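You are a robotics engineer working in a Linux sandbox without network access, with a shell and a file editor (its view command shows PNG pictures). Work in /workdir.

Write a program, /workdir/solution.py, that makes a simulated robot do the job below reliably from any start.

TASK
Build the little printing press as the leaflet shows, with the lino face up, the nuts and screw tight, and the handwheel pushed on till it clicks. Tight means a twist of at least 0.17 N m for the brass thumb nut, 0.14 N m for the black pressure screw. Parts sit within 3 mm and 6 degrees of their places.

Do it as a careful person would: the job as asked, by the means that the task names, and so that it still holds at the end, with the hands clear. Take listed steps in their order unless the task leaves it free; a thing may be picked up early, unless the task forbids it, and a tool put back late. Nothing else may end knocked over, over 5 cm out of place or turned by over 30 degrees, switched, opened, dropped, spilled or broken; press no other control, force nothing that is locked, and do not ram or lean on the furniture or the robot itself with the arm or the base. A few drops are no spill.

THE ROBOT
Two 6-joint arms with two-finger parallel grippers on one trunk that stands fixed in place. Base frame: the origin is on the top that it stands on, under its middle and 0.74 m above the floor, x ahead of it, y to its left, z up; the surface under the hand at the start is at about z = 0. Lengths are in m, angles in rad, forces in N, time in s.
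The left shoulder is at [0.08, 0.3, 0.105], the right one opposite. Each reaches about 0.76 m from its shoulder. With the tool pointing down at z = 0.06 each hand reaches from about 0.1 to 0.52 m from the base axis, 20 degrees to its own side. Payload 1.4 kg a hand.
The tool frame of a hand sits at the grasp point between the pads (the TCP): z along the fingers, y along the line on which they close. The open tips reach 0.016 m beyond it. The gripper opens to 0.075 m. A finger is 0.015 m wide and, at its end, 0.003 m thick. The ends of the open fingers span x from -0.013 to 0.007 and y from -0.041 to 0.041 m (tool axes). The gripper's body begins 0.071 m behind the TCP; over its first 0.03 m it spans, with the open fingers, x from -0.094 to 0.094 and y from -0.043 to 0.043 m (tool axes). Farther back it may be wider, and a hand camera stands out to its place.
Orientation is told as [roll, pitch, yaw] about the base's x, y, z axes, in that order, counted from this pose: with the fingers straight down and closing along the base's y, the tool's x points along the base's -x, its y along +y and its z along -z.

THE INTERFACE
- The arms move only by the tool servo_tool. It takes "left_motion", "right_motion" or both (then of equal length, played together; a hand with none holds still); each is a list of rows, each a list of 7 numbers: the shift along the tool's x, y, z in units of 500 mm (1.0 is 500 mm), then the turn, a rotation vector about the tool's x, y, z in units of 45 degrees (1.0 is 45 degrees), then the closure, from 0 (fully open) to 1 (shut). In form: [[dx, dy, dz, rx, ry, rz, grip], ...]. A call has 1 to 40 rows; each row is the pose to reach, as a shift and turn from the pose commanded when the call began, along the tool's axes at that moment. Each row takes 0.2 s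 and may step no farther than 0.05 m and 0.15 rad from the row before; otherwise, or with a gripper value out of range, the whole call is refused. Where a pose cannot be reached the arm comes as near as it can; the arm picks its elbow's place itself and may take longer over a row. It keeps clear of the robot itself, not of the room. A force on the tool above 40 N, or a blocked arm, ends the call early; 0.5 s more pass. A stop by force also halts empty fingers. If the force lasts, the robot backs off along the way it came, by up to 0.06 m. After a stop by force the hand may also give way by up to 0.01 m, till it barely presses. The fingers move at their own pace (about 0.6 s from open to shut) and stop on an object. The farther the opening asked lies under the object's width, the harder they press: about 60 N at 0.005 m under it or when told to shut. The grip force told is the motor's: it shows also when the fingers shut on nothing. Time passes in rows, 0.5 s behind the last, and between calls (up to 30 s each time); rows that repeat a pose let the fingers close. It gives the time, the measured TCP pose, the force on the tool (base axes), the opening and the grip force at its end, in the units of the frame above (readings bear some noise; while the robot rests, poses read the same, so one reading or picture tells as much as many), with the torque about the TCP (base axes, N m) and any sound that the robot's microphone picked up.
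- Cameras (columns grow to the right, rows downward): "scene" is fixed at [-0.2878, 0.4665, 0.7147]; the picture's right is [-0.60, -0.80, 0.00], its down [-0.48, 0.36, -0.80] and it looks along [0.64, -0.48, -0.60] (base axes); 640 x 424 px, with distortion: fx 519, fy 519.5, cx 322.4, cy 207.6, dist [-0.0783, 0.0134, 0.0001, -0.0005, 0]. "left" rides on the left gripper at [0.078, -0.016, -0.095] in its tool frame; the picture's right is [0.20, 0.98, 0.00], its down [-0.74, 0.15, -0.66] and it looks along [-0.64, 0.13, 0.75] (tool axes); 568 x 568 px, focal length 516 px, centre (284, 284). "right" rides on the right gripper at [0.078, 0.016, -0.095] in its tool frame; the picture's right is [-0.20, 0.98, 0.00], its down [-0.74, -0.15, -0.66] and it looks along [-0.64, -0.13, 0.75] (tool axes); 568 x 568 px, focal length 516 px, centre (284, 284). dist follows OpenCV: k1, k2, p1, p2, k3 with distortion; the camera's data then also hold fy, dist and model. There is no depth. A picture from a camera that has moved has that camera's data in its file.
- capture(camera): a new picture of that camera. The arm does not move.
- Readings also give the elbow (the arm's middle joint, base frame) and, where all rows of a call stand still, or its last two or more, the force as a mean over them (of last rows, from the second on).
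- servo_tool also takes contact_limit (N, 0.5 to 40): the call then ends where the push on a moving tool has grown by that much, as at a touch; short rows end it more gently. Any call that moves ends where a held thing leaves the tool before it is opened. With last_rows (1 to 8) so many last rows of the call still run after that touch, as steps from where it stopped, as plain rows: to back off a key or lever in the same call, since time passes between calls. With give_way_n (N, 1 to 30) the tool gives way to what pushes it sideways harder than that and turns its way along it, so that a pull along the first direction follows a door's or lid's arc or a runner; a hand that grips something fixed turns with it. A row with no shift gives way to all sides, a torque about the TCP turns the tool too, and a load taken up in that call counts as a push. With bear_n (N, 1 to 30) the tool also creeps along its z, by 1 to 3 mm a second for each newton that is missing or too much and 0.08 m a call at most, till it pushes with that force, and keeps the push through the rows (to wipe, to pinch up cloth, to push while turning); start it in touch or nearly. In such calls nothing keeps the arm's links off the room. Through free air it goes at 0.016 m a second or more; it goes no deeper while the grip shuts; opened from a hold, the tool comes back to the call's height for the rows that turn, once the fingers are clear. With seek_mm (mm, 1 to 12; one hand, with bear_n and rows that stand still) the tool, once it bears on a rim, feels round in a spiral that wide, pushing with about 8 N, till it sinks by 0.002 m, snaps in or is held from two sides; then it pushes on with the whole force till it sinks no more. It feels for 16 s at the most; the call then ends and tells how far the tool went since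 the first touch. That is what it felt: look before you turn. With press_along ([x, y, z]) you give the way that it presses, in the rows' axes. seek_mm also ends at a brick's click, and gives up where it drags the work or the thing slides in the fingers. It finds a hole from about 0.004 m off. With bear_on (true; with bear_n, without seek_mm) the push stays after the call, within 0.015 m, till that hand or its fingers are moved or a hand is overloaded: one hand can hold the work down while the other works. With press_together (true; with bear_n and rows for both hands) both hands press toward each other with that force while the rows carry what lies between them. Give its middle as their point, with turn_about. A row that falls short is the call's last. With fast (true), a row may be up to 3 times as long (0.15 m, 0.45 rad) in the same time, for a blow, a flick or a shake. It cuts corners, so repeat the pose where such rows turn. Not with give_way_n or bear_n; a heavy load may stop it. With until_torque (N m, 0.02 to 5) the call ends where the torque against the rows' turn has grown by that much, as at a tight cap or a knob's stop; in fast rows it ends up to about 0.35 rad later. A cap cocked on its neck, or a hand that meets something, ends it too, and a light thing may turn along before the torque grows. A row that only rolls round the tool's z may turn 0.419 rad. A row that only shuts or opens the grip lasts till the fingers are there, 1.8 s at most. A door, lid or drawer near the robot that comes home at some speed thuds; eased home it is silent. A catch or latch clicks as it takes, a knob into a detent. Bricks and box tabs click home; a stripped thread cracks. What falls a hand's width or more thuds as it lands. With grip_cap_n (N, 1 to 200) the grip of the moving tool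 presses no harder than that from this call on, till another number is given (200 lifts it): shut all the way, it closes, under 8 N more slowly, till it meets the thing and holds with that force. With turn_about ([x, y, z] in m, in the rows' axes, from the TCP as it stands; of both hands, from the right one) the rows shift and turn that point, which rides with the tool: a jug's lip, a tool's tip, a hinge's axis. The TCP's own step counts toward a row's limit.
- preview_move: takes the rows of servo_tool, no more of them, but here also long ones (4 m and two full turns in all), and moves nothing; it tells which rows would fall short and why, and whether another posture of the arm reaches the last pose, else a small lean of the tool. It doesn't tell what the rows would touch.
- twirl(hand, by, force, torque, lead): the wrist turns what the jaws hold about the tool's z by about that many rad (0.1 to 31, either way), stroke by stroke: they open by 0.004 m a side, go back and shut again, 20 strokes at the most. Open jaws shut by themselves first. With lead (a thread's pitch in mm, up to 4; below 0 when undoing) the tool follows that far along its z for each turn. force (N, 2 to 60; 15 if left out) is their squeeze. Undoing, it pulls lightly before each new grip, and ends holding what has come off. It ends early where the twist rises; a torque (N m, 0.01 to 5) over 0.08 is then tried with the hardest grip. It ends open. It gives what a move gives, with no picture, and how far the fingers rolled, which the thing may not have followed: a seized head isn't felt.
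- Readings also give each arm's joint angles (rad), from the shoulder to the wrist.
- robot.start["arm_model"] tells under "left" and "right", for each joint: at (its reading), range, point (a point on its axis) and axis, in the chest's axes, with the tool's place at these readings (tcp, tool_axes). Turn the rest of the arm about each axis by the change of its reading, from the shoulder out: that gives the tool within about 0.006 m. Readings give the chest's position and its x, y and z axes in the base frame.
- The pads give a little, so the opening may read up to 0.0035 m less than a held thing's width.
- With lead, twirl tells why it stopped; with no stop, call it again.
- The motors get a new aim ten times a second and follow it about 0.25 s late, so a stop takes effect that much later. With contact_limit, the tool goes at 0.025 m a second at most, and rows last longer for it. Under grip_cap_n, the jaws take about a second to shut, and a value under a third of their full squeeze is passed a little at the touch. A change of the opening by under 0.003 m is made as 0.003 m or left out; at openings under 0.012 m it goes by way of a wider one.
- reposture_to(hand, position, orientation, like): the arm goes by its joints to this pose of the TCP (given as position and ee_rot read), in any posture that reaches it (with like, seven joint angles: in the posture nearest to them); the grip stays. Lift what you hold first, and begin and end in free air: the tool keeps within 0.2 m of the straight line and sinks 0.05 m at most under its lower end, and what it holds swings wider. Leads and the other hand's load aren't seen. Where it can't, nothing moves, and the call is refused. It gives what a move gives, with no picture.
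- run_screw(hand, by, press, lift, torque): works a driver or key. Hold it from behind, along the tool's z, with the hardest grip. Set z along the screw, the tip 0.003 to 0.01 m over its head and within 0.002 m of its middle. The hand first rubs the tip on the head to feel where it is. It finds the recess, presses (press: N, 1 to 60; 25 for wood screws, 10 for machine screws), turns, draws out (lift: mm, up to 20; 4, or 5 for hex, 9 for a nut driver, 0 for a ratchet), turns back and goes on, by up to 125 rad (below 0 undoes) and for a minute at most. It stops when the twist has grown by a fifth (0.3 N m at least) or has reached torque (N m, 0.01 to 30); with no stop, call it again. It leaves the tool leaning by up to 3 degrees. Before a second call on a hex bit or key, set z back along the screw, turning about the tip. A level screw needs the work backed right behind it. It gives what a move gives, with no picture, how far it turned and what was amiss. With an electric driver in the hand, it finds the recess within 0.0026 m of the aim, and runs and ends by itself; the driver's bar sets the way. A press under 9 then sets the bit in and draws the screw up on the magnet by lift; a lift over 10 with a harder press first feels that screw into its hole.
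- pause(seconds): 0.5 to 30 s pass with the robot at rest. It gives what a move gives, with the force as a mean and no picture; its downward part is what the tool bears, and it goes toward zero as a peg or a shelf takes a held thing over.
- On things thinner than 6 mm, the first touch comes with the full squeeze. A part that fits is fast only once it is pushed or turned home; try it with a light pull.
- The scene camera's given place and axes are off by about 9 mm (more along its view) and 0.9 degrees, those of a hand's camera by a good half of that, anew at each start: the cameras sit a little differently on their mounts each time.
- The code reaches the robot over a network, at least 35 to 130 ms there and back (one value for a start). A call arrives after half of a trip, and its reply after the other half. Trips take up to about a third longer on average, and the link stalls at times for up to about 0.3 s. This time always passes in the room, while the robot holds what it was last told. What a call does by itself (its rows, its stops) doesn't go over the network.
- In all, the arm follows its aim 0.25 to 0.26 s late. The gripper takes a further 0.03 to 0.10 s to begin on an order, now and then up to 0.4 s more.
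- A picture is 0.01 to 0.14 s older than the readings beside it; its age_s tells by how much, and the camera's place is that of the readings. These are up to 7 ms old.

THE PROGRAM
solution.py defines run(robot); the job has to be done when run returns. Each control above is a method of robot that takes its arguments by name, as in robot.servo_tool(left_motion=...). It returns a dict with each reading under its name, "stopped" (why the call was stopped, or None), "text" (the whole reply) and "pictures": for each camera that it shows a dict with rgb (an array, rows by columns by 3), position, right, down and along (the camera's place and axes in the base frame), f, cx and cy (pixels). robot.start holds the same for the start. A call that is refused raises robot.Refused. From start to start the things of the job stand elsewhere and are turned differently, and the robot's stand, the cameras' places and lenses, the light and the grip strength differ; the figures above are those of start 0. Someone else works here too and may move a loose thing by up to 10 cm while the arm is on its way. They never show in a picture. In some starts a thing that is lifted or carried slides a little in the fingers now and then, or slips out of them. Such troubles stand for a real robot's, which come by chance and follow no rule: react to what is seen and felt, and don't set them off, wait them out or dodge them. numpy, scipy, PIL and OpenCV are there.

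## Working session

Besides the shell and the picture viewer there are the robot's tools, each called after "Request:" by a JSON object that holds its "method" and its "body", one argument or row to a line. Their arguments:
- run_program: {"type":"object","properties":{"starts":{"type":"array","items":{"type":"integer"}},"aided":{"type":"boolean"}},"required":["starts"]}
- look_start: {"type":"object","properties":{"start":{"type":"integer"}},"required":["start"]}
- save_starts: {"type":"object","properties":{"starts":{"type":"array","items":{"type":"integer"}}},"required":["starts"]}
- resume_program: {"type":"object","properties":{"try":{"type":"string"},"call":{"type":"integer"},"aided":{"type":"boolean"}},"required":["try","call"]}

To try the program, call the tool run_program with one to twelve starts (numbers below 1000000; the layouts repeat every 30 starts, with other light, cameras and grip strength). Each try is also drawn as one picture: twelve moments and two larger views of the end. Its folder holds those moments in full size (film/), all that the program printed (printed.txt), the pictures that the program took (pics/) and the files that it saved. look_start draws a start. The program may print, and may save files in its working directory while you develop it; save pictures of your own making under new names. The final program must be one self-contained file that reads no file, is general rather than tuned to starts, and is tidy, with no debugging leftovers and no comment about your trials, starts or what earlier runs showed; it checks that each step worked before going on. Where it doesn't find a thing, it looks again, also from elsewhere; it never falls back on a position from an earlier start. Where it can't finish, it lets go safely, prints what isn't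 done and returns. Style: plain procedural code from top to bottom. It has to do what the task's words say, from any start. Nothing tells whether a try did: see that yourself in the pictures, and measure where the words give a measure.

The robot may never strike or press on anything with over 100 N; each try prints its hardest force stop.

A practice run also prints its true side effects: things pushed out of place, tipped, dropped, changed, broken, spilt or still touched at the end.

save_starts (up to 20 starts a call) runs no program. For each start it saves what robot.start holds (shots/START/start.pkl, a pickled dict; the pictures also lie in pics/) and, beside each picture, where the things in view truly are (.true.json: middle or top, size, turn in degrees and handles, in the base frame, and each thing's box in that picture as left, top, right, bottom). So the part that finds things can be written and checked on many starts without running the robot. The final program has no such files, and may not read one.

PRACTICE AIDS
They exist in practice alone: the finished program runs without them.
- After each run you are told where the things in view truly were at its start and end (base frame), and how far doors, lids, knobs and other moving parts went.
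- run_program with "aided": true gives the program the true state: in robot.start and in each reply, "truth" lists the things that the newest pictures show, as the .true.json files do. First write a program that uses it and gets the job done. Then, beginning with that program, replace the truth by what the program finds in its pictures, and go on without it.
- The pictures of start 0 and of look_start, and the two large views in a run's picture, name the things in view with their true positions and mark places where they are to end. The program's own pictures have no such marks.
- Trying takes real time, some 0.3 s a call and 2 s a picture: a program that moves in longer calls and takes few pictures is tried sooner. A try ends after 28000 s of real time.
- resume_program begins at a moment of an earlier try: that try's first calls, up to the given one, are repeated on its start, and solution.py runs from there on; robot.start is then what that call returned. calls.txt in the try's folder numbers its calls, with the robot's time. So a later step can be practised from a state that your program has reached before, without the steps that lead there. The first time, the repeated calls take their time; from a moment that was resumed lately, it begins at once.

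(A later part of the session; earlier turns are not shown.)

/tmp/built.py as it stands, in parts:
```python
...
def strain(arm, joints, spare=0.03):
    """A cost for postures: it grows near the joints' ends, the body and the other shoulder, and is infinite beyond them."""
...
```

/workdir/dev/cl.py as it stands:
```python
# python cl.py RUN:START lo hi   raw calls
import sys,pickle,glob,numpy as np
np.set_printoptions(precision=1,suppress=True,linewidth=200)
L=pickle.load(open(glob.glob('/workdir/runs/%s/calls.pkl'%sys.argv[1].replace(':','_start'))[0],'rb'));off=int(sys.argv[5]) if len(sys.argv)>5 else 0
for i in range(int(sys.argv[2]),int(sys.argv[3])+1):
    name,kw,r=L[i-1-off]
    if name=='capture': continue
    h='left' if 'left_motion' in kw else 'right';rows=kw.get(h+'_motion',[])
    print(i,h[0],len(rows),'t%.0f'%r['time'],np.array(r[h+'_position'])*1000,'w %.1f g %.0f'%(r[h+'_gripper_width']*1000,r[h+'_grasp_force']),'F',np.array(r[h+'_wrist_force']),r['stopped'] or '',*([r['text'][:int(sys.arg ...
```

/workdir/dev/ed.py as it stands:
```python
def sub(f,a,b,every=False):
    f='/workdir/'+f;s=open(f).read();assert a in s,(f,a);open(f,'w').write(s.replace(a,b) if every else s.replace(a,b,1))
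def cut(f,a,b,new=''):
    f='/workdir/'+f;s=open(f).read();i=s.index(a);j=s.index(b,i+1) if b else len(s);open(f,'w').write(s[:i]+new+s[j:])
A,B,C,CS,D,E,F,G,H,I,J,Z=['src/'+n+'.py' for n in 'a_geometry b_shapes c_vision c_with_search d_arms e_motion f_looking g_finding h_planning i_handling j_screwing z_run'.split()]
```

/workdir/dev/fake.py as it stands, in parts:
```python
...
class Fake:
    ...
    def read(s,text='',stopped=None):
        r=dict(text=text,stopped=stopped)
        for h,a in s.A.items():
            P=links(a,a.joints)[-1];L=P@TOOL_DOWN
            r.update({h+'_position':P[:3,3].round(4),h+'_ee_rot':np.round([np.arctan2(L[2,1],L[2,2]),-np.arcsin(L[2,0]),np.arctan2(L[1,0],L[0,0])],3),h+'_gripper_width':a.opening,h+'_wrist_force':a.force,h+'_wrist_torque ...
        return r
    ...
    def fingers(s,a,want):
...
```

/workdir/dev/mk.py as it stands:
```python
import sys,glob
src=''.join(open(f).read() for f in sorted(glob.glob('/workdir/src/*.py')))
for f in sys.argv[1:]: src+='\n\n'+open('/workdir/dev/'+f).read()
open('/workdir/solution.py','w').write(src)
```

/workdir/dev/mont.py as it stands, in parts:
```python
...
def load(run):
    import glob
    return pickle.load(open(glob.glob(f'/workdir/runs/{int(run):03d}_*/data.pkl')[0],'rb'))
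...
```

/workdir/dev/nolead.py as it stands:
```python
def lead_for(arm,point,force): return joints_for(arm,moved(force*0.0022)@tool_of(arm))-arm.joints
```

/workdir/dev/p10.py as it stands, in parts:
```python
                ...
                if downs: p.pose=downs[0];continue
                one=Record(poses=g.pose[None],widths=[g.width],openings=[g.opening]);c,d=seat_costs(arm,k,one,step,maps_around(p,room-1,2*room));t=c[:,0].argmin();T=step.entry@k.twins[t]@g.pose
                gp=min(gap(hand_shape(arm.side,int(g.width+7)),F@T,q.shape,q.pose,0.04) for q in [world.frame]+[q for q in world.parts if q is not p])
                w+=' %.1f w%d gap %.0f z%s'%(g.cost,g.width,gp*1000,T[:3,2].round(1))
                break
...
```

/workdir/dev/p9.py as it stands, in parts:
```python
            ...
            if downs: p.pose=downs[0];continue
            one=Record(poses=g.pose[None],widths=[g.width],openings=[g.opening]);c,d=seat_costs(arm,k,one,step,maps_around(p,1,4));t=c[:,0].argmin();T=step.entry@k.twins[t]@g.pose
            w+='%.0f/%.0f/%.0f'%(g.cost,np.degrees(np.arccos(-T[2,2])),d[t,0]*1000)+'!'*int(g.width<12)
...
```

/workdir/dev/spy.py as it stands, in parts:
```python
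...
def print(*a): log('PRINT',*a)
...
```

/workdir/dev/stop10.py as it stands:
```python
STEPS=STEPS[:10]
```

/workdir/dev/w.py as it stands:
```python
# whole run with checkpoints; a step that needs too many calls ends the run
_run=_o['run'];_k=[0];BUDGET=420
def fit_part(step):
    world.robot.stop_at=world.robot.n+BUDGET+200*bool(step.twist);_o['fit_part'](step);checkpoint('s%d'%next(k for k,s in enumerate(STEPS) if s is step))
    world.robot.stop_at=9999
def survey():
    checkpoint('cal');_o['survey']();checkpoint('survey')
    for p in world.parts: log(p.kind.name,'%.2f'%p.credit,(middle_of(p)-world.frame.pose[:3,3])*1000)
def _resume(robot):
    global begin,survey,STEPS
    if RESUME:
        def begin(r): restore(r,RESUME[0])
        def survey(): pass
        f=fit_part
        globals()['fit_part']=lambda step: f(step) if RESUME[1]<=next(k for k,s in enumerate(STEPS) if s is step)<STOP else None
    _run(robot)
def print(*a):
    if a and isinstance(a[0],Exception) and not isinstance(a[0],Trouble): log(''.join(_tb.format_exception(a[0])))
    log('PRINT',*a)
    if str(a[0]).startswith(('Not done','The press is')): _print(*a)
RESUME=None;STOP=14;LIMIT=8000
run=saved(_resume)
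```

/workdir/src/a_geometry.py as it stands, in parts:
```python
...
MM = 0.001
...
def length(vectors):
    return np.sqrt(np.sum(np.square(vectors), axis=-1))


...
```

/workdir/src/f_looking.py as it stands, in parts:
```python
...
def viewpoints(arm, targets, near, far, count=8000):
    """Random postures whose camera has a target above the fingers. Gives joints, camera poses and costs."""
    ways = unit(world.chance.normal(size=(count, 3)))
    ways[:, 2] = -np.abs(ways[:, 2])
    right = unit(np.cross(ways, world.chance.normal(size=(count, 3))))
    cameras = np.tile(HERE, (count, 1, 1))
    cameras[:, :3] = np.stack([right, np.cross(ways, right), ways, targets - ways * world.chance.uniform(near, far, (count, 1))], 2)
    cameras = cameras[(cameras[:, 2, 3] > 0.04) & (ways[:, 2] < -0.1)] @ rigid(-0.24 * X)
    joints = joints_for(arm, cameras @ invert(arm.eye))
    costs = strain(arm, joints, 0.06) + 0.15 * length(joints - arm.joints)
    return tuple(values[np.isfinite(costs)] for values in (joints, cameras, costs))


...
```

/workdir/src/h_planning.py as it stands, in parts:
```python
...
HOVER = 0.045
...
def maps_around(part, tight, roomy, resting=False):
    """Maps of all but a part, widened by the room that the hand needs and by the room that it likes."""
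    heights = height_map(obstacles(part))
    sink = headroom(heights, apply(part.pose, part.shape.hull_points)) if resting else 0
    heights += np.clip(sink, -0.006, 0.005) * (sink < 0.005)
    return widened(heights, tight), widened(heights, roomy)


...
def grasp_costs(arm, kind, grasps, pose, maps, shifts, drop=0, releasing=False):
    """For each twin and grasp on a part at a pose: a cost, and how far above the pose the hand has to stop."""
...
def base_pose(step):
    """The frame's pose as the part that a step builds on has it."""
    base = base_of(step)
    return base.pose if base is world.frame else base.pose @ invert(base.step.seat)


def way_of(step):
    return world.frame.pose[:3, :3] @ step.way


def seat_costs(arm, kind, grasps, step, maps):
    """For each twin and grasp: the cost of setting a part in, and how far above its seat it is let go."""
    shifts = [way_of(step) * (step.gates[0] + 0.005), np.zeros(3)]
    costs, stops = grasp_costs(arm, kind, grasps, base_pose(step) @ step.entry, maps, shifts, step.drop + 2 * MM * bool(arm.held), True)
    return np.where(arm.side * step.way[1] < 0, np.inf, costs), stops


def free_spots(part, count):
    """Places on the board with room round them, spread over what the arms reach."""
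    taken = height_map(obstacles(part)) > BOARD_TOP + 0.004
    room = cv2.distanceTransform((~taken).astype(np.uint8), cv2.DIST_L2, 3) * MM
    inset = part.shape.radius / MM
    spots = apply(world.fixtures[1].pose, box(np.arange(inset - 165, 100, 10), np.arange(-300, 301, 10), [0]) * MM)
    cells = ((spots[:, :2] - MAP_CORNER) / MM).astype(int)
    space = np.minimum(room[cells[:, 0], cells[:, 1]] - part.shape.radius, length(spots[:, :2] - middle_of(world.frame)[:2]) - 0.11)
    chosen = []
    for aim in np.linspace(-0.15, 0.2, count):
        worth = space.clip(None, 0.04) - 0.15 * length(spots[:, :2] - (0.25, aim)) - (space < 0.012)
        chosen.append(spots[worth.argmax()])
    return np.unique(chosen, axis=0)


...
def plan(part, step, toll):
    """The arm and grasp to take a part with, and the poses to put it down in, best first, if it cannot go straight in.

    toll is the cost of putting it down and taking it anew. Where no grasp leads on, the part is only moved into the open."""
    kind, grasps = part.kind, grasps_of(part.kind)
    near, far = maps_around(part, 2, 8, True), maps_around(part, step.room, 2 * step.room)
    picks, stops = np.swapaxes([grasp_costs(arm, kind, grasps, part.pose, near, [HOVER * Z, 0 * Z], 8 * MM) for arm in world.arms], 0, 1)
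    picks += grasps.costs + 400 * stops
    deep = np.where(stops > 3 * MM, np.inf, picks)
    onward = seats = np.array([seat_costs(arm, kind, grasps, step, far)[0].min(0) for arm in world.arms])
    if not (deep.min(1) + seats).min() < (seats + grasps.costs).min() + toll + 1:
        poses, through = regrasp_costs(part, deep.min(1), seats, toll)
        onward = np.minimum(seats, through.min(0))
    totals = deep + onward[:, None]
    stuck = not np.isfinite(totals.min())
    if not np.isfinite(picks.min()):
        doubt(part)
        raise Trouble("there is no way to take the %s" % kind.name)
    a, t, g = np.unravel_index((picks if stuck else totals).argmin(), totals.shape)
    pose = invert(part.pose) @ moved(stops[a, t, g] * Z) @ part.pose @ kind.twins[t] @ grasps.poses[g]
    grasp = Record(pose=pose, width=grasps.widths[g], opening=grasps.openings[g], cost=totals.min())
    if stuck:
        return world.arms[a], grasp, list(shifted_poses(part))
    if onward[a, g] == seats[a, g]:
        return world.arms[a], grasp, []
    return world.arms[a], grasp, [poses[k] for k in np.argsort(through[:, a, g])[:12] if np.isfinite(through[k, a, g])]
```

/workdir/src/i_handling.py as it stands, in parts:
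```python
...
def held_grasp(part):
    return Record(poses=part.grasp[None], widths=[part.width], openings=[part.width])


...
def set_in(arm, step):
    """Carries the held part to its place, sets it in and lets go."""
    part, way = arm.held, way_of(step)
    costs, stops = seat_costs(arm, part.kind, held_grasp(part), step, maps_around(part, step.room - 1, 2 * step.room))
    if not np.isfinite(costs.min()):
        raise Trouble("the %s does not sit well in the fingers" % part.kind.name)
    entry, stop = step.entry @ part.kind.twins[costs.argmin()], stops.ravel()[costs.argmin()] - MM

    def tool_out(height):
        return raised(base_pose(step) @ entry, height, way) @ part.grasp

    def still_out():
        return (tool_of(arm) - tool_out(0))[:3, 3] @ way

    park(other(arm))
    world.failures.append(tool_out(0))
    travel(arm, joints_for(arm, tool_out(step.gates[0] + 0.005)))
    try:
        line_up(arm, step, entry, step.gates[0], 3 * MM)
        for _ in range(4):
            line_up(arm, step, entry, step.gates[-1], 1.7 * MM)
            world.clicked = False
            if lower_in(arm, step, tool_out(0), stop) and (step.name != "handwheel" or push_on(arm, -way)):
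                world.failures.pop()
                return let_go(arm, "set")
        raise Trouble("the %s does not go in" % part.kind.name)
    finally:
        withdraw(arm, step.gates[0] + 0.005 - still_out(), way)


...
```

```bash
cd /workdir/dev; export OMP_NUM_THREADS=1 OPENBLAS_NUM_THREADS=1; timeout 570 python p10.py 0,2,4,6,8,10,12,14,17,18,19,22,25,28 2>&1 | sed 's/  */ /g'
```

```text
0 | [ 38. -13.] | R 0.4 w56 gap 7 z[ 0.5 0.1 -0.9] | R 0.7 w56 gap 7 z[-0.3 0.1 -1. ] | R 1.6 w56 gap 7 z[ 0.5 0.1 -0.9]
2 | [38. -3.] | R 0.6 w56 gap 5 z[-0.2 0.3 -0.9] | R 0.9 w56 gap 7 z[-0.3 0.1 -1. ] | R 1.8 w56 gap 11 z[-0.2 0.3 -0.9]
4 | [33. -3.] | R 0.7 w56 gap 5 z[-0.2 0.3 -0.9] | R 1.0 w56 gap 7 z[-0.3 0.1 -1. ] | R 1.9 w56 gap 11 z[-0.2 0.3 -0.9]
6 | [33. -8.] | R 0.5 w56 gap 4 z[-0.3 0.1 -1. ] | R 0.7 w56 gap 7 z[-0.3 0.1 -1. ] | R 1.7 w56 gap 7 z[-0.3 0.1 -1. ]
8 | [38. -8.] | R 0.5 w56 gap 4 z[-0.3 0.1 -1. ] | R 0.7 w56 gap 7 z[-0.3 0.1 -1. ] | R 1.7 w56 gap 7 z[ 0.5 0.1 -0.9]
10 | [ 33. -13.] | R 0.4 w56 gap 4 z[-0.3 0.1 -1. ] | R 0.6 w56 gap 7 z[-0.3 0.1 -1. ] | R 1.6 w56 gap 7 z[ 0.5 0.1 -0.9]
12 | [38. -3.] | R 0.6 w56 gap 5 z[-0.2 0.3 -0.9] | R 0.9 w56 gap 7 z[-0.3 0.1 -1. ] | R 1.8 w56 gap 11 z[-0.2 0.3 -0.9]
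14 | [33. -8.] | R 0.5 w56 gap 4 z[-0.3 0.1 -1. ] | R 0.7 w56 gap 7 z[-0.3 0.1 -1. ] | R 1.7 w56 gap 7 z[-0.3 0.1 -1. ]
17 | [38. 2.] | R 0.9 w56 gap 6 z[ 0.7 0.4 -0.7] | R 1.3 w56 gap 13 z[-0.2 0.4 -0.9] | R 2.1 w56 gap 10 z[-0.2 0.4 -0.9]
18 | [38. 2.] | R 0.9 w56 gap 6 z[ 0.7 0.4 -0.7] | R 1.3 w56 gap 13 z[-0.2 0.4 -0.9] | R 2.1 w56 gap 10 z[-0.2 0.4 -0.9]
19 | [38. -3.] | R 0.6 w56 gap 5 z[-0.2 0.3 -0.9] | R 0.9 w56 gap 7 z[-0.3 0.1 -1. ] | R 1.8 w56 gap 11 z[-0.2 0.3 -0.9]
22 | [33. -8.] | R 0.5 w56 gap 4 z[-0.3 0.1 -1. ] | R 0.7 w56 gap 7 z[-0.3 0.1 -1. ] | R 1.7 w56 gap 7 z[-0.3 0.1 -1. ]
25 | [38. 7.] | R 0.7 w56 gap 5 z[ 0.6 0.6 -0.6] | R 1.9 w56 gap 5 z[ 0.6 0.6 -0.6] | R 2.3 w56 gap 7 z[ 0.6 0.6 -0.6]
28 | [33. -8.] | R 0.5 w56 gap 4 z[-0.3 0.1 -1. ] | R 0.7 w56 gap 7 z[-0.3 0.1 -1. ] | R 1.7 w56 gap 7 z[-0.3 0.1 -1. ]
```

```bash
cd /workdir/dev; export OMP_NUM_THREADS=1 OPENBLAS_NUM_THREADS=1; python - <<'E'
from ed import *
cut(H,'def seat_costs(','def free_spots(','''def seat_costs(arm, part, grasps, step):
    """For each twin and grasp: the cost of setting a part in, and how far above its seat it is let go. A held one gets some slack."""
    shifts, slack = [way_of(step) * (step.gates[0] + 0.005), np.zeros(3)], bool(arm.held)
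    maps = [heights + (step.room - 2) * (1 - 0.3 * slack) * MM for heights in maps_around(part, step.room - slack, 2 * step.room)]
    costs, stops = grasp_costs(arm, part.kind, grasps, base_pose(step) @ step.entry, maps, shifts, step.drop + 2 * MM * slack, True)
    return np.where(arm.side * step.way[1] < 0, np.inf, costs), stops


''')
sub(H,'''    near, far = maps_around(part, 2, 8, True), maps_around(part, step.room, 2 * step.room)
''','''    maps = maps_around(part, 2, 8, True)
''')
sub(H,'part.pose, near, [HOVER','part.pose, maps, [HOVER')
sub(H,'seat_costs(arm, kind, grasps, step, far)','seat_costs(arm, part, grasps, step)')
sub(I,'seat_costs(arm, part.kind, held_grasp(part), step, maps_around(part, step.room - 1, 2 * step.room))','seat_costs(arm, part, held_grasp(part), step)')
sub('dev/p10.py','seat_costs(arm,k,one,step,maps_around(p,room-1,2*room))','seat_costs(arm,p,one,step)')
sub('dev/p9.py','seat_costs(arm,k,one,step,maps_around(p,1,4))','seat_costs(arm,p,one,step)')
sub('dev/p10.py','(2,6,9)','(6,8,10)')
sub('dev/p10.py',"T[:3,2].round(1))","T[:3,2].round(1))+str(T[:3,0].round(1))")
E
timeout 570 python p10.py 0,2,4,6,10,17,25,26,27,29 2>&1 | sed 's/  */ /g'
```

```text
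0 | [ 38. -13.] | R 0.9 w56 gap 9 z[ 0.5 0.1 -0.9][-0.1 1. 0.1] | R 1.7 w56 gap 7 z[ 0.5 0.3 -0.8][-0.1 1. 0.2] | R 2.3 w56 gap 14 z[-0.2 0.3 -0.9][0.1 1. 0.2]
2 | [38. -3.] | R 1.0 w56 gap 14 z[-0.2 0.3 -0.9][0.1 1. 0.2] | R 1.8 w56 gap 11 z[-0.2 0.3 -0.9][0.1 1. 0.2] | R 1.9 w56 gap 11 z[ 0. 0.5 -0.9][0. 0.9 0.5]
4 | [33. -3.] | R 1.1 w56 gap 14 z[-0.2 0.3 -0.9][0.1 1. 0.2] | R 1.9 w56 gap 11 z[-0.2 0.3 -0.9][0.1 1. 0.2] | R 2.0 w56 gap 12 z[-0.2 0.5 -0.8][0.1 0.9 0.5]
6 | [33. -8.] | R 0.9 w56 gap 14 z[-0.2 0.3 -0.9][0.1 1. 0.2] | R 1.7 w56 gap 11 z[-0.2 0.3 -0.9][0.1 1. 0.2] | R 2.0 w56 gap 11 z[ 0. 0.5 -0.9][0. 0.9 0.5]
10 | [ 33. -13.] | R 0.9 w56 gap 9 z[ 0.5 0.1 -0.9][-0.1 1. 0.1] | R 1.7 w56 gap 11 z[-0.2 0.3 -0.9][0.1 1. 0.2] | R 2.2 w56 gap 14 z[-0.2 0.3 -0.9][0.1 1. 0.2]
17 | [38. 2.] | R 1.3 w56 gap 13 z[-0.2 0.4 -0.9][0.1 0.9 0.4] | R 2.1 w56 gap 10 z[-0.2 0.4 -0.9][0.1 0.9 0.4] | R 2.2 w56 gap 12 z[-0.2 0.5 -0.8][0.1 0.9 0.5]
25 | [38. 7.] | R 2.3 w56 gap 7 z[ 0.6 0.6 -0.6][ 0.4 -0.8 -0.4] | RR 2.0 w56 gap 8 z[-0.2 0.7 -0.7][-0.2 -0.7 -0.7] | RR 2.4 w56 gap 11 z[-0.2 0.7 -0.7][-0.2 -0.7 -0.7]
26 | [ 38. -13.] | R 0.9 w56 gap 9 z[ 0.5 0.1 -0.9][-0.1 1. 0.1] | R 1.7 w56 gap 7 z[ 0.5 0.3 -0.8][-0.1 1. 0.2] | R 2.3 w56 gap 14 z[-0.2 0.3 -0.9][0.1 1. 0.2]
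27 | [ 38. -13.] | R 0.9 w56 gap 9 z[ 0.5 0.1 -0.9][-0.1 1. 0.1] | R 1.7 w56 gap 7 z[ 0.5 0.3 -0.8][-0.1 1. 0.2] | R 2.3 w56 gap 14 z[-0.2 0.3 -0.9][0.1 1. 0.2]
29 | [38. -3.] | R 1.0 w56 gap 14 z[-0.2 0.3 -0.9][0.1 1. 0.2] | R 1.8 w56 gap 11 z[-0.2 0.3 -0.9][0.1 1. 0.2] | R 1.9 w56 gap 11 z[ 0. 0.5 -0.9][0. 0.9 0.5]
```

```bash
cd /workdir/dev; export OMP_NUM_THREADS=1 OPENBLAS_NUM_THREADS=1; python - <<'E'
from ed import *
sub(B,'room=9)','room=10)')
sub('dev/p10.py','(6,8,10)','(10,)')
E
timeout 570 python p10.py 1,3,5,7,9,11,13,15,16,20,21,23,24 2>&1 | sed 's/  */ /g'; ./sm 030 | cut -c1-150
```

```text
1 | [33. -3.] | R 2.0 w56 gap 12 z[-0.2 0.5 -0.8][0.1 0.9 0.5]
3 | [38. -8.] | R 2.0 w56 gap 11 z[ 0. 0.5 -0.9][0. 0.9 0.5]
5 | [ 38. -13.] | R 2.3 w56 gap 14 z[-0.2 0.3 -0.9][0.1 1. 0.2]
7 | [33. -3.] | R 2.0 w56 gap 12 z[-0.2 0.5 -0.8][0.1 0.9 0.5]
9 | [33. 2.] | RR 2.4 w56 gap 11 z[-0.2 0.7 -0.7][-0.2 -0.7 -0.7]
11 | [ 38. -13.] | R 2.2 w56 gap 14 z[-0.2 0.3 -0.9][0.1 1. 0.2]
13 | [ 38. -13.] | R 2.3 w56 gap 14 z[-0.2 0.3 -0.9][0.1 1. 0.2]
15 | [ 38. -13.] | R 2.3 w56 gap 14 z[-0.2 0.3 -0.9][0.1 1. 0.2]
16 | [38. -3.] | R 1.9 w56 gap 11 z[ 0. 0.5 -0.9][0. 0.9 0.5]
20 | [ 38. -13.] | R 2.3 w56 gap 14 z[-0.2 0.3 -0.9][0.1 1. 0.2]
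21 | [38. -8.] | R 2.0 w56 gap 11 z[ 0. 0.5 -0.9][0. 0.9 0.5]
23 | [38. 7.] | RR 2.4 w56 gap 11 z[-0.2 0.7 -0.7][-0.2 -0.7 -0.7]
24 | [38. -3.] | R 1.9 w56 gap 11 z[ 0. 0.5 -0.9][0. 0.9 0.5]
== start34
cal:34 survey:74 s0:129 s1:169 s2:201 s3:234 s4:279 s5:320 s6:352 s7:384 s8:417 
   424 right arm finds no free way s9:457 s10:635 s11:805 
   883 screw is not seen between fingers 
   897 screw is not seen in its place 
   961 no screw was found +1014 s12:1263 s13:1313 
   1318 The press is built. 
== start35
cal:35 survey:73 s0:109 s1:154 s2:183 s3:219 s4:290 s5:323 s6:360 s7:392 
   406 yoke slipped out of fingers 
   419 fingers do not get round yoke +431 s8:464 s9:495 s10:660 s11:835 s12:1023 s13:1072 
   1077 The press is built. 
== start36
cal:34 
   87 left arm finds no free way survey:106 s0:141 +145 s1:219 s2:252 s3:280 
   301 right arm finds no free way +313 +322 +328 +334 +340 +346 +355 +361 +367 +373 +379 +385 +391 +397 +406 +412 +417 +422 +427 +433 +439 +443 +449 
   573 lino could not be fitted 
   581 right arm finds no free way 
   581 Not done: fit lino, fit rubber roller, fit block, fit  
== start45
cal:34 survey:92 
   191 bearing does not go in s0:274 s1:315 s2:347 s3:383 s4:445 s5:481 s6:514 
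   552 left arm finds no free way s7:632 s8:667 s9:697 s10:869 s11:1030 s12:1204 
   1254 stopped in row 6 (right hand): arm was blocked; commanded pose 
   1256 stopped in row 13 (right hand): arm was blocked; commanded pos 
   1302 handwheel does not go in 
   1371 fingertips do not get at bridge 
   1400 fingers do not get round handwheel 
   1414 a move was refused: row 22 steps farther than a row can; nothing moved 
   1434 fingers do not get round handwheel +1446 
   1542 handwheel cannot be lined up 
   1563 fingers do not get round handwheel 
   1621 handwheel cannot be lined up k,s:world.robot.stop_at=world.robot.n+BUDGET+200*bool(step.twist);_o['fit_part'](step);checkpoint('s%d'%next(k 
   AssertionError: is up 
== start46
cal:34 survey:64 s0:99 s1:154 s2:188 s3:222 s4:289 s5:323 s6:354 s7:388 s8:417 s9:447 s10:624 s11:799 s12:1004 s13:1049 
   1054 The press is built. 
== start47
cal:33 survey:69 s0:105 s1:139 s2:175 s3:209 s4:281 s5:313 s6:345 s7:376 s8:405 s9:434 s10:608 s11:783 s12:949 
   995 stopped in row 5 (right hand): force on tool passed its limit  s13:1005 
   1017 The press is built. 
== start48
cal:35 survey:77 s0:120 s1:156 s2:195 s3:228 
   238 lino is not where it was seen s4:289 
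   301 fingers do not get round rubber roller s5:336 
   433 block does not go in s6:472 s7:503 s8:536 s9:582 s10:753 s11:932 
   970 screw is not seen between fingers 
   985 screw is not seen in its place s12:1243 
   1300 stopped in row 5 (right hand): force on tool passed its limit  s13:1309 
   1320 The press is built. 
== start49
cal:33 survey:61 
   86 bearing is not where it was seen s0:120 s1:182 s2:215 s3:248 
   262 lino slipped out of fingers s4:323 s5:364 s6:397 s7:446 s8:478 s9:509 s10:719 s11:896 s12:1100 s13:1160 
   1165 The press is built. 
== start51
cal:34 survey:66 s0:116 s1:154 s2:184 s3:217 s4:273 s5:315 s6:351 s7:384 s8:416 s9:447 s10:623 s11:797 
   823 right arm finds no free way +829 +835 +841 +850 +856 +862 +868 +877 +883 +889 +895 +904 +910 +916 +922 +928 +936 +942 +948 +954 +960 s12:1128 s
   1186 The press is built. 
== start52
cal:34 survey:72 s0:110 s1:148 s2:184 s3:218 s4:273 s5:309 s6:343 s7:380 s8:412 s9:442 s10:610 s11:789 s12:965 s13:1013 
   1018 The press is built. 
```

```bash
cd /workdir/dev; export OMP_NUM_THREADS=1 OPENBLAS_NUM_THREADS=1; W=140 ./lg 030:34 417 436 | head -12; python cl.py 030:34 418 428 | cut -c1-200;  echo; W=140 ./lg 030:45 514 600 | grep -v glide | head -24; python cl.py 030:45 543 554 | cut -c1-200
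```

```text
417 seat yoke True 0.89/0.90/0.81 [0.5 -0.4 109 -0.2 0.3 0.1] 
417 checkpoint s8 sim 1047 real 1385
420 examine bridge 1.52 0.98/0.97/1.00 [106.5 -161.2 3.7 -0.5 15.1 -0.8]
420 plan bridge right cost 4.1 w 52 [-0 2.1 17.5 -100.8 100.8 41.8] 0
424 PRINT the right arm finds no free way
426 examine bridge 1.53 1.00/0.99/0.97 [106.8 -160.2 3.8 -0.5 15.2 -0.8]
426 plan bridge right cost 6.2 w 52 [-0.6 -7.1 16.9 -100.8 100.8 41.8] 0
430 refit True 0.99/0.64/1.00 [107.1 -160.2 3 0 15.3 -0.6]
431 glide [-0.3 -0.6 -3.1]
432 refit True 0.98/0.99/0.84 [107.6 -161.7 3.3 -0 15.3 -0.9]
433 press [0.2 -0.5 0.3] F [-4.7 0 -0.8]
434 fingers 0 -> 51.1
418 l 20 t1052 [243.7 409.1 204.3] w 35.3 g 0 F [3.1 0.5 3.4] 
419 r 9 t1055 [ 390.7 -179.7  111.3] w 74.9 g 0 F [-5.2 -1.6 -3. ] 
421 r 3 t1062 [ 392.4 -179.7  111.9] w 64.1 g 0 F [-2.8 -1.5 -1.4] 
422 r 5 t1063 [ 392.5 -180.9  159.7] w 64.1 g 0 F [ 0.3  0.1 -3. ] 
423 r 6 t1065 [ 391.4 -181.8  209.1] w 64.1 g 0 F [-4.5 -2.1 -5.3] 
424 r 6 t1067 [ 390.3 -182.5  258.7] w 64.1 g 0 F [-3.7 -0.1 -5.3] 
425 r 5 t1069 [ 408.2 -166.1  115.1] w 64.1 g 0 F [-2.3 -1.9  0.9] 
427 r 3 t1074 [ 408.2 -166.2  113.9] w 64.1 g 0 F [-0.5 -0.1  1.1] 
428 r 24 t1080 [ 450.6 -210.5   86. ] w 64.1 g 0 F [-2.3 -0.8 -1.2] 

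514 seat block True 0.81/0.78/0.86 [-0 40.9 92.3 -0.2 0.1 -0] 
514 checkpoint s6 sim 1433 real 1956
518 examine block 0.00 0.22/1.00/0.00 [-21.5 -162.3 28.4 35.6 -4.9 83.9]
520 examine block 0.00 0.34/1.00/0.02 [-21.5 -162.3 28.4 35.6 -4.9 83.9]
524 examine block 0.00 0.28/1.00/0.22 [89.7 -243.7 21.2 66.2 -71.3 -68]
524 examine block 0.00 0.19/0.51/0.13 [-60 -13.3 10.1 65.7 -71 62.4]
524 examine block 0.00 0.34/0.52/0.09 [-120 -168.2 0.8 -75.9 -59.9 -73]
524 examine block 0.00 0.43/1.00/0.13 [1.7 -336 30.6 88.1 1.5 5.1]
526 examine block 0.00 0.49/0.24/0.88 [92 60.8 24.2 -116.7 -13.6 -119.1]
526 examine block 0.00 0.00/0.00/0.00 [60.9 -32.9 -9.1 -6.4 -84.2 -5.4]
526 examine block 0.00 0.70/1.00/0.53 [229.8 37.7 32.2 152.9 93.7 2.7]
526 examine block 0.00 0.00/0.00/0.00 [69.2 3.4 10.3 -147.2 -96.4 -0.1]
529 examine block 0.00 0.00/0.00/0.00 [5.4 -53.9 17.9 99 -44.5 102.5]
533 examine block 0.00 0.42/0.74/0.35 [-60.9 -333.5 5.8 -128.9 -1.3 -118.6]
533 examine block 0.00 0.30/0.95/0.00 [-23.6 -312.9 16.5 1.9 -89.5 -7.7]
533 examine block 0.00 0.50/1.00/0.45 [-128.6 -237 20.2 71.6 -70.4 71.7]
533 examine block 0.00 0.39/1.00/0.37 [81.4 -277.6 25.7 4.9 121.3 121.8]
535 examine block 0.00 0.68/0.46/0.00 [-57 -402 -5.9 1 -122 -127.7]
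538 examine block 0.82 0.70/1.00/0.94 [-331.3 327.5 27.3 -4.9 -72.9 8.8]
538 examine block 0.00 0.49/0.88/0.90 [-288.2 360 34.9 84.7 -37.5 -43.7]
538 examine block 0.00 0.47/1.00/0.62 [54.6 179.5 46.4 84.2 38.6 46.2]
538 examine block 0.00 0.32/0.24/0.10 [30 153.1 -8.7 72.9 67.2 62.3]
541 examine block 0.00 0.45/1.00/0.24 [-37.9 -225.6 12 86.1 11.2 7]
541 examine block 0.00 0.47/0.77/0.22 [72.1 -225.6 10.3 -10.9 -177 -1.3]
544 r 18 t1574 [ 237.  -409.3  201.9] w 24.9 g 0 F [ 0.9  0.  -1.7] 
545 l 16 t1578 [ 14.7 106.6  63. ] w 75.0 g 0 F [2.2 0.8 2.9] 
547 l 24 t1584 [-12.7 100.6 104.1] w 75.0 g 0 F [ 1.1 -0.9  2.2] 
548 l 4 t1585 [-23.9 100.1 120.9] w 75.0 g 0 F [-1.9  0.7 -2.4] 
549 l 21 t1587 [ -7.7 106.4 115.3] w 75.0 g 0 F [0.2 0.5 0.8] 
550 l 3 t1589 [-16.7 107.6 129.6] w 75.0 g 0 F [-2.2 -0.5 -2.2] 
551 l 20 t1590 [ -9.1 113.5 128.8] w 75.0 g 0 F [ 2.5 -1.   2.5] 
552 l 3 t1591 [-14.6 111.5 122. ] w 75.0 g 0 F [-0.5  1.9 -0.8] 
553 l 20 t1596 [ 33.5 100.9  78.1] w 75.0 g 0 F [ 1.6 -1.1  2.3] 
```

```bash
cd /workdir/dev; export OMP_NUM_THREADS=1 OPENBLAS_NUM_THREADS=1; python - <<'E'
import pickle,numpy as np
np.set_printoptions(precision=2,suppress=True)
L=pickle.load(open('/workdir/runs/030_start45/calls.pkl','rb'))
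for n in (545,547,548,549,551):
    name,kw,r=L[n-1];t=r['text'];print(n,np.array(r['left_joint angles'] if 'left_joint angles' in r else 0),[l[:200] for l in t.split('\n') if 'would' in l or 'short' in l or 'reach' in l])
L=pickle.load(open('/workdir/runs/030_start36/calls.pkl','rb'))
for n in range(80,88):
    name,kw,r=L[n-1];t=r['text'];print(n,name,np.array(r.get('left_joint angles',0)),np.array(r.get('left_position',0)),[l[:200] for l in t.split('\n') if 'would' in l or 'short' in l or 'reach' in l])
E
grep -a "examine block 1\|plan block" ../runs/030_start45/log.txt | cut -c1-110; grep -aE "^92 " ../runs/030_start45/log.txt | grep -a "^92 block"
```

```text
545 [ 1.3  -0.77  0.    2.71  0.69  1.22  1.13] []
547 [ 1.72 -0.75  0.    2.5   0.7   1.32  0.03] ["left hand out of reach, approached as far as the arm can: row 16 (row 16: the arm would meet the robot's body; short by 0.005 m and 0.07 rad)"]
548 [ 1.67 -0.76  0.    2.48  0.71  1.26  0.3 ] []
549 [ 1.77 -0.72  0.    2.42  0.81  1.38 -0.1 ] ["left hand out of reach, approached as far as the arm can: row 6 (row 6: the arm would meet the robot's body; short by 0.004 m and 0.052 rad)"]
551 [ 1.77 -0.82  0.    2.42  0.82  1.37 -0.04] ["left hand out of reach, approached as far as the arm can: row 4 (row 4: the arm would meet the robot's body; short by 0.007 m and 0.105 rad)"]
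80 servo_tool [ 1.83 -0.74  0.    2.2   1.31  2.02 -1.66] [0.13 0.12 0.2 ] []
81 capture 0 0 []
82 servo_tool [ 2.59  0.11  0.    1.46  0.95  2.29 -1.83] [-0.21 -0.03  0.29] ["left hand out of reach, approached as far as the arm can: row 16 (row 16: the arm would meet the robot's body; short by 0.021 m and 0.087 rad)"]
83 servo_tool [ 2.67 -0.08  0.    1.6   0.96  2.19 -1.83] [-0.2   0.02  0.3 ] []
84 servo_tool [ 2.58  0.06  0.    1.58  1.13  2.33 -1.87] [-0.16 -0.01  0.26] ["left hand out of reach, approached as far as the arm can: row 4 (row 4: the arm would meet the robot's body; short by 0.009 m and 0.052 rad)"]
85 servo_tool [ 2.64 -0.03  0.    1.58  1.03  2.24 -1.84] [-0.19  0.01  0.29] []
86 servo_tool [ 2.6   0.11  0.    1.42  1.16  2.34 -1.75] [-0.18 -0.02  0.29] ["left hand out of reach, approached as far as the arm can: row 3 (row 3: the arm would meet the robot's body; short by 0.009 m and 0.035 rad)"]
87 servo_tool [ 2.64 -0.01  0.    1.58  1.03  2.26 -1.83] [-0.19  0.01  0.29] []
84 examine block 1.25 0.84/1.00/0.99 [ 53.8 197.1   7.1  -5.1  -3.4 108.3]
86 examine block 1.19 0.75/1.00/1.00 [ -33.2 -209.2    3.7  -32.4   11.6   85.7]
86 examine block 1.17 0.73/1.00/1.00 [ -37.2 -170.5   30.4   67.5  -85.4  -52.7]
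92 examine block 1.18 0.76/1.00/1.00 [ -21.5 -162.3   28.4   35.6   -4.9   83.9]
484 examine block 1.40 0.96/1.00/1.00 [ 58.1 193.7   0.1   0.2  -0.4 108.1]
484 plan block right cost 3.2 w 18 [ -5.4   0.   19.3   0.  150.   -0. ] 0
543 examine block 1.05 0.70/1.00/0.69 [-390.3  175.4    8.4    3.6  -84.7    3.3]
583 examine block 1.02 0.68/0.98/0.66 [ 19.   73.    9.6 101.8   1.6   0.7]
585 examine block 1.32 0.96/0.98/0.86 [127.4  34.4  -4.8  -0.5   0.5  19.7]
585 plan block right cost inf w 28 [  -0.1   -1.7   18.  -114.9  114.9   22.9] 60
604 examine block 1.41 0.97/1.00/1.00 [-147.   -28.5    1.1    1.2   -0.4    3. ]
604 plan block right cost 1.7 w 18 [ -9.3   0.   20.4   0.  165.   -0. ] 0
92 block 1.41 [ 65.  188.2   6.3]
92 block 1.18 [ -27.3 -164.7   35.3]
```

```bash
cd /workdir/dev; export OMP_NUM_THREADS=1 OPENBLAS_NUM_THREADS=1; python - <<'E'
from ed import *
sub(F,'''    costs = strain(arm, joints, 0.06) + 0.15 * length(joints - arm.joints)
''','''    costs = np.where(np.abs(joints[:, 0]) < 1.45, strain(arm, joints, 0.06) + 0.15 * length(joints - arm.joints), np.inf)
''')
sub(F,'''Random postures whose camera has a target above the fingers.''','''Random postures, none of them reaching backward, whose camera has a target above the fingers.''')
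E
cd /tmp/w; timeout 570 python /workdir/dev/fake.py 9 spy.py w.py stop10.py nolead.py 2>&1 | tail -8; grep -aE "PRINT|checkpoint|Error" log.txt | cut -c1-100 | tail -20
```

```text
  !! 185 left hand hits screw by 2.2
  !! 202 left bed hits frame by 2.4
  !! 234 left lino hits bed by 2.3
  !! 248 left hand hits lino by 2.6
  !! 402 right bridge hits frame by 2.3
The press is built.
real 138 s cpu 137 s calls 413
rows 3348 pictures 129
32 checkpoint cal sim 0 real 19
74 checkpoint survey sim 0 real 55
110 checkpoint s0 sim 0 real 63
142 checkpoint s1 sim 0 real 69
175 checkpoint s2 sim 0 real 80
206 checkpoint s3 sim 0 real 86
252 checkpoint s4 sim 0 real 99
287 checkpoint s5 sim 0 real 110
317 checkpoint s6 sim 0 real 117
348 checkpoint s7 sim 0 real 124
378 checkpoint s8 sim 0 real 129
408 checkpoint s9 sim 0 real 138
413 PRINT The press is built.
```

```bash
cd /workdir; python dev/mk.py spy.py w.py; python -c "import ast;ast.parse(open('solution.py').read())"; cp -r src /tmp/src_031
```

```text
(no output)
```

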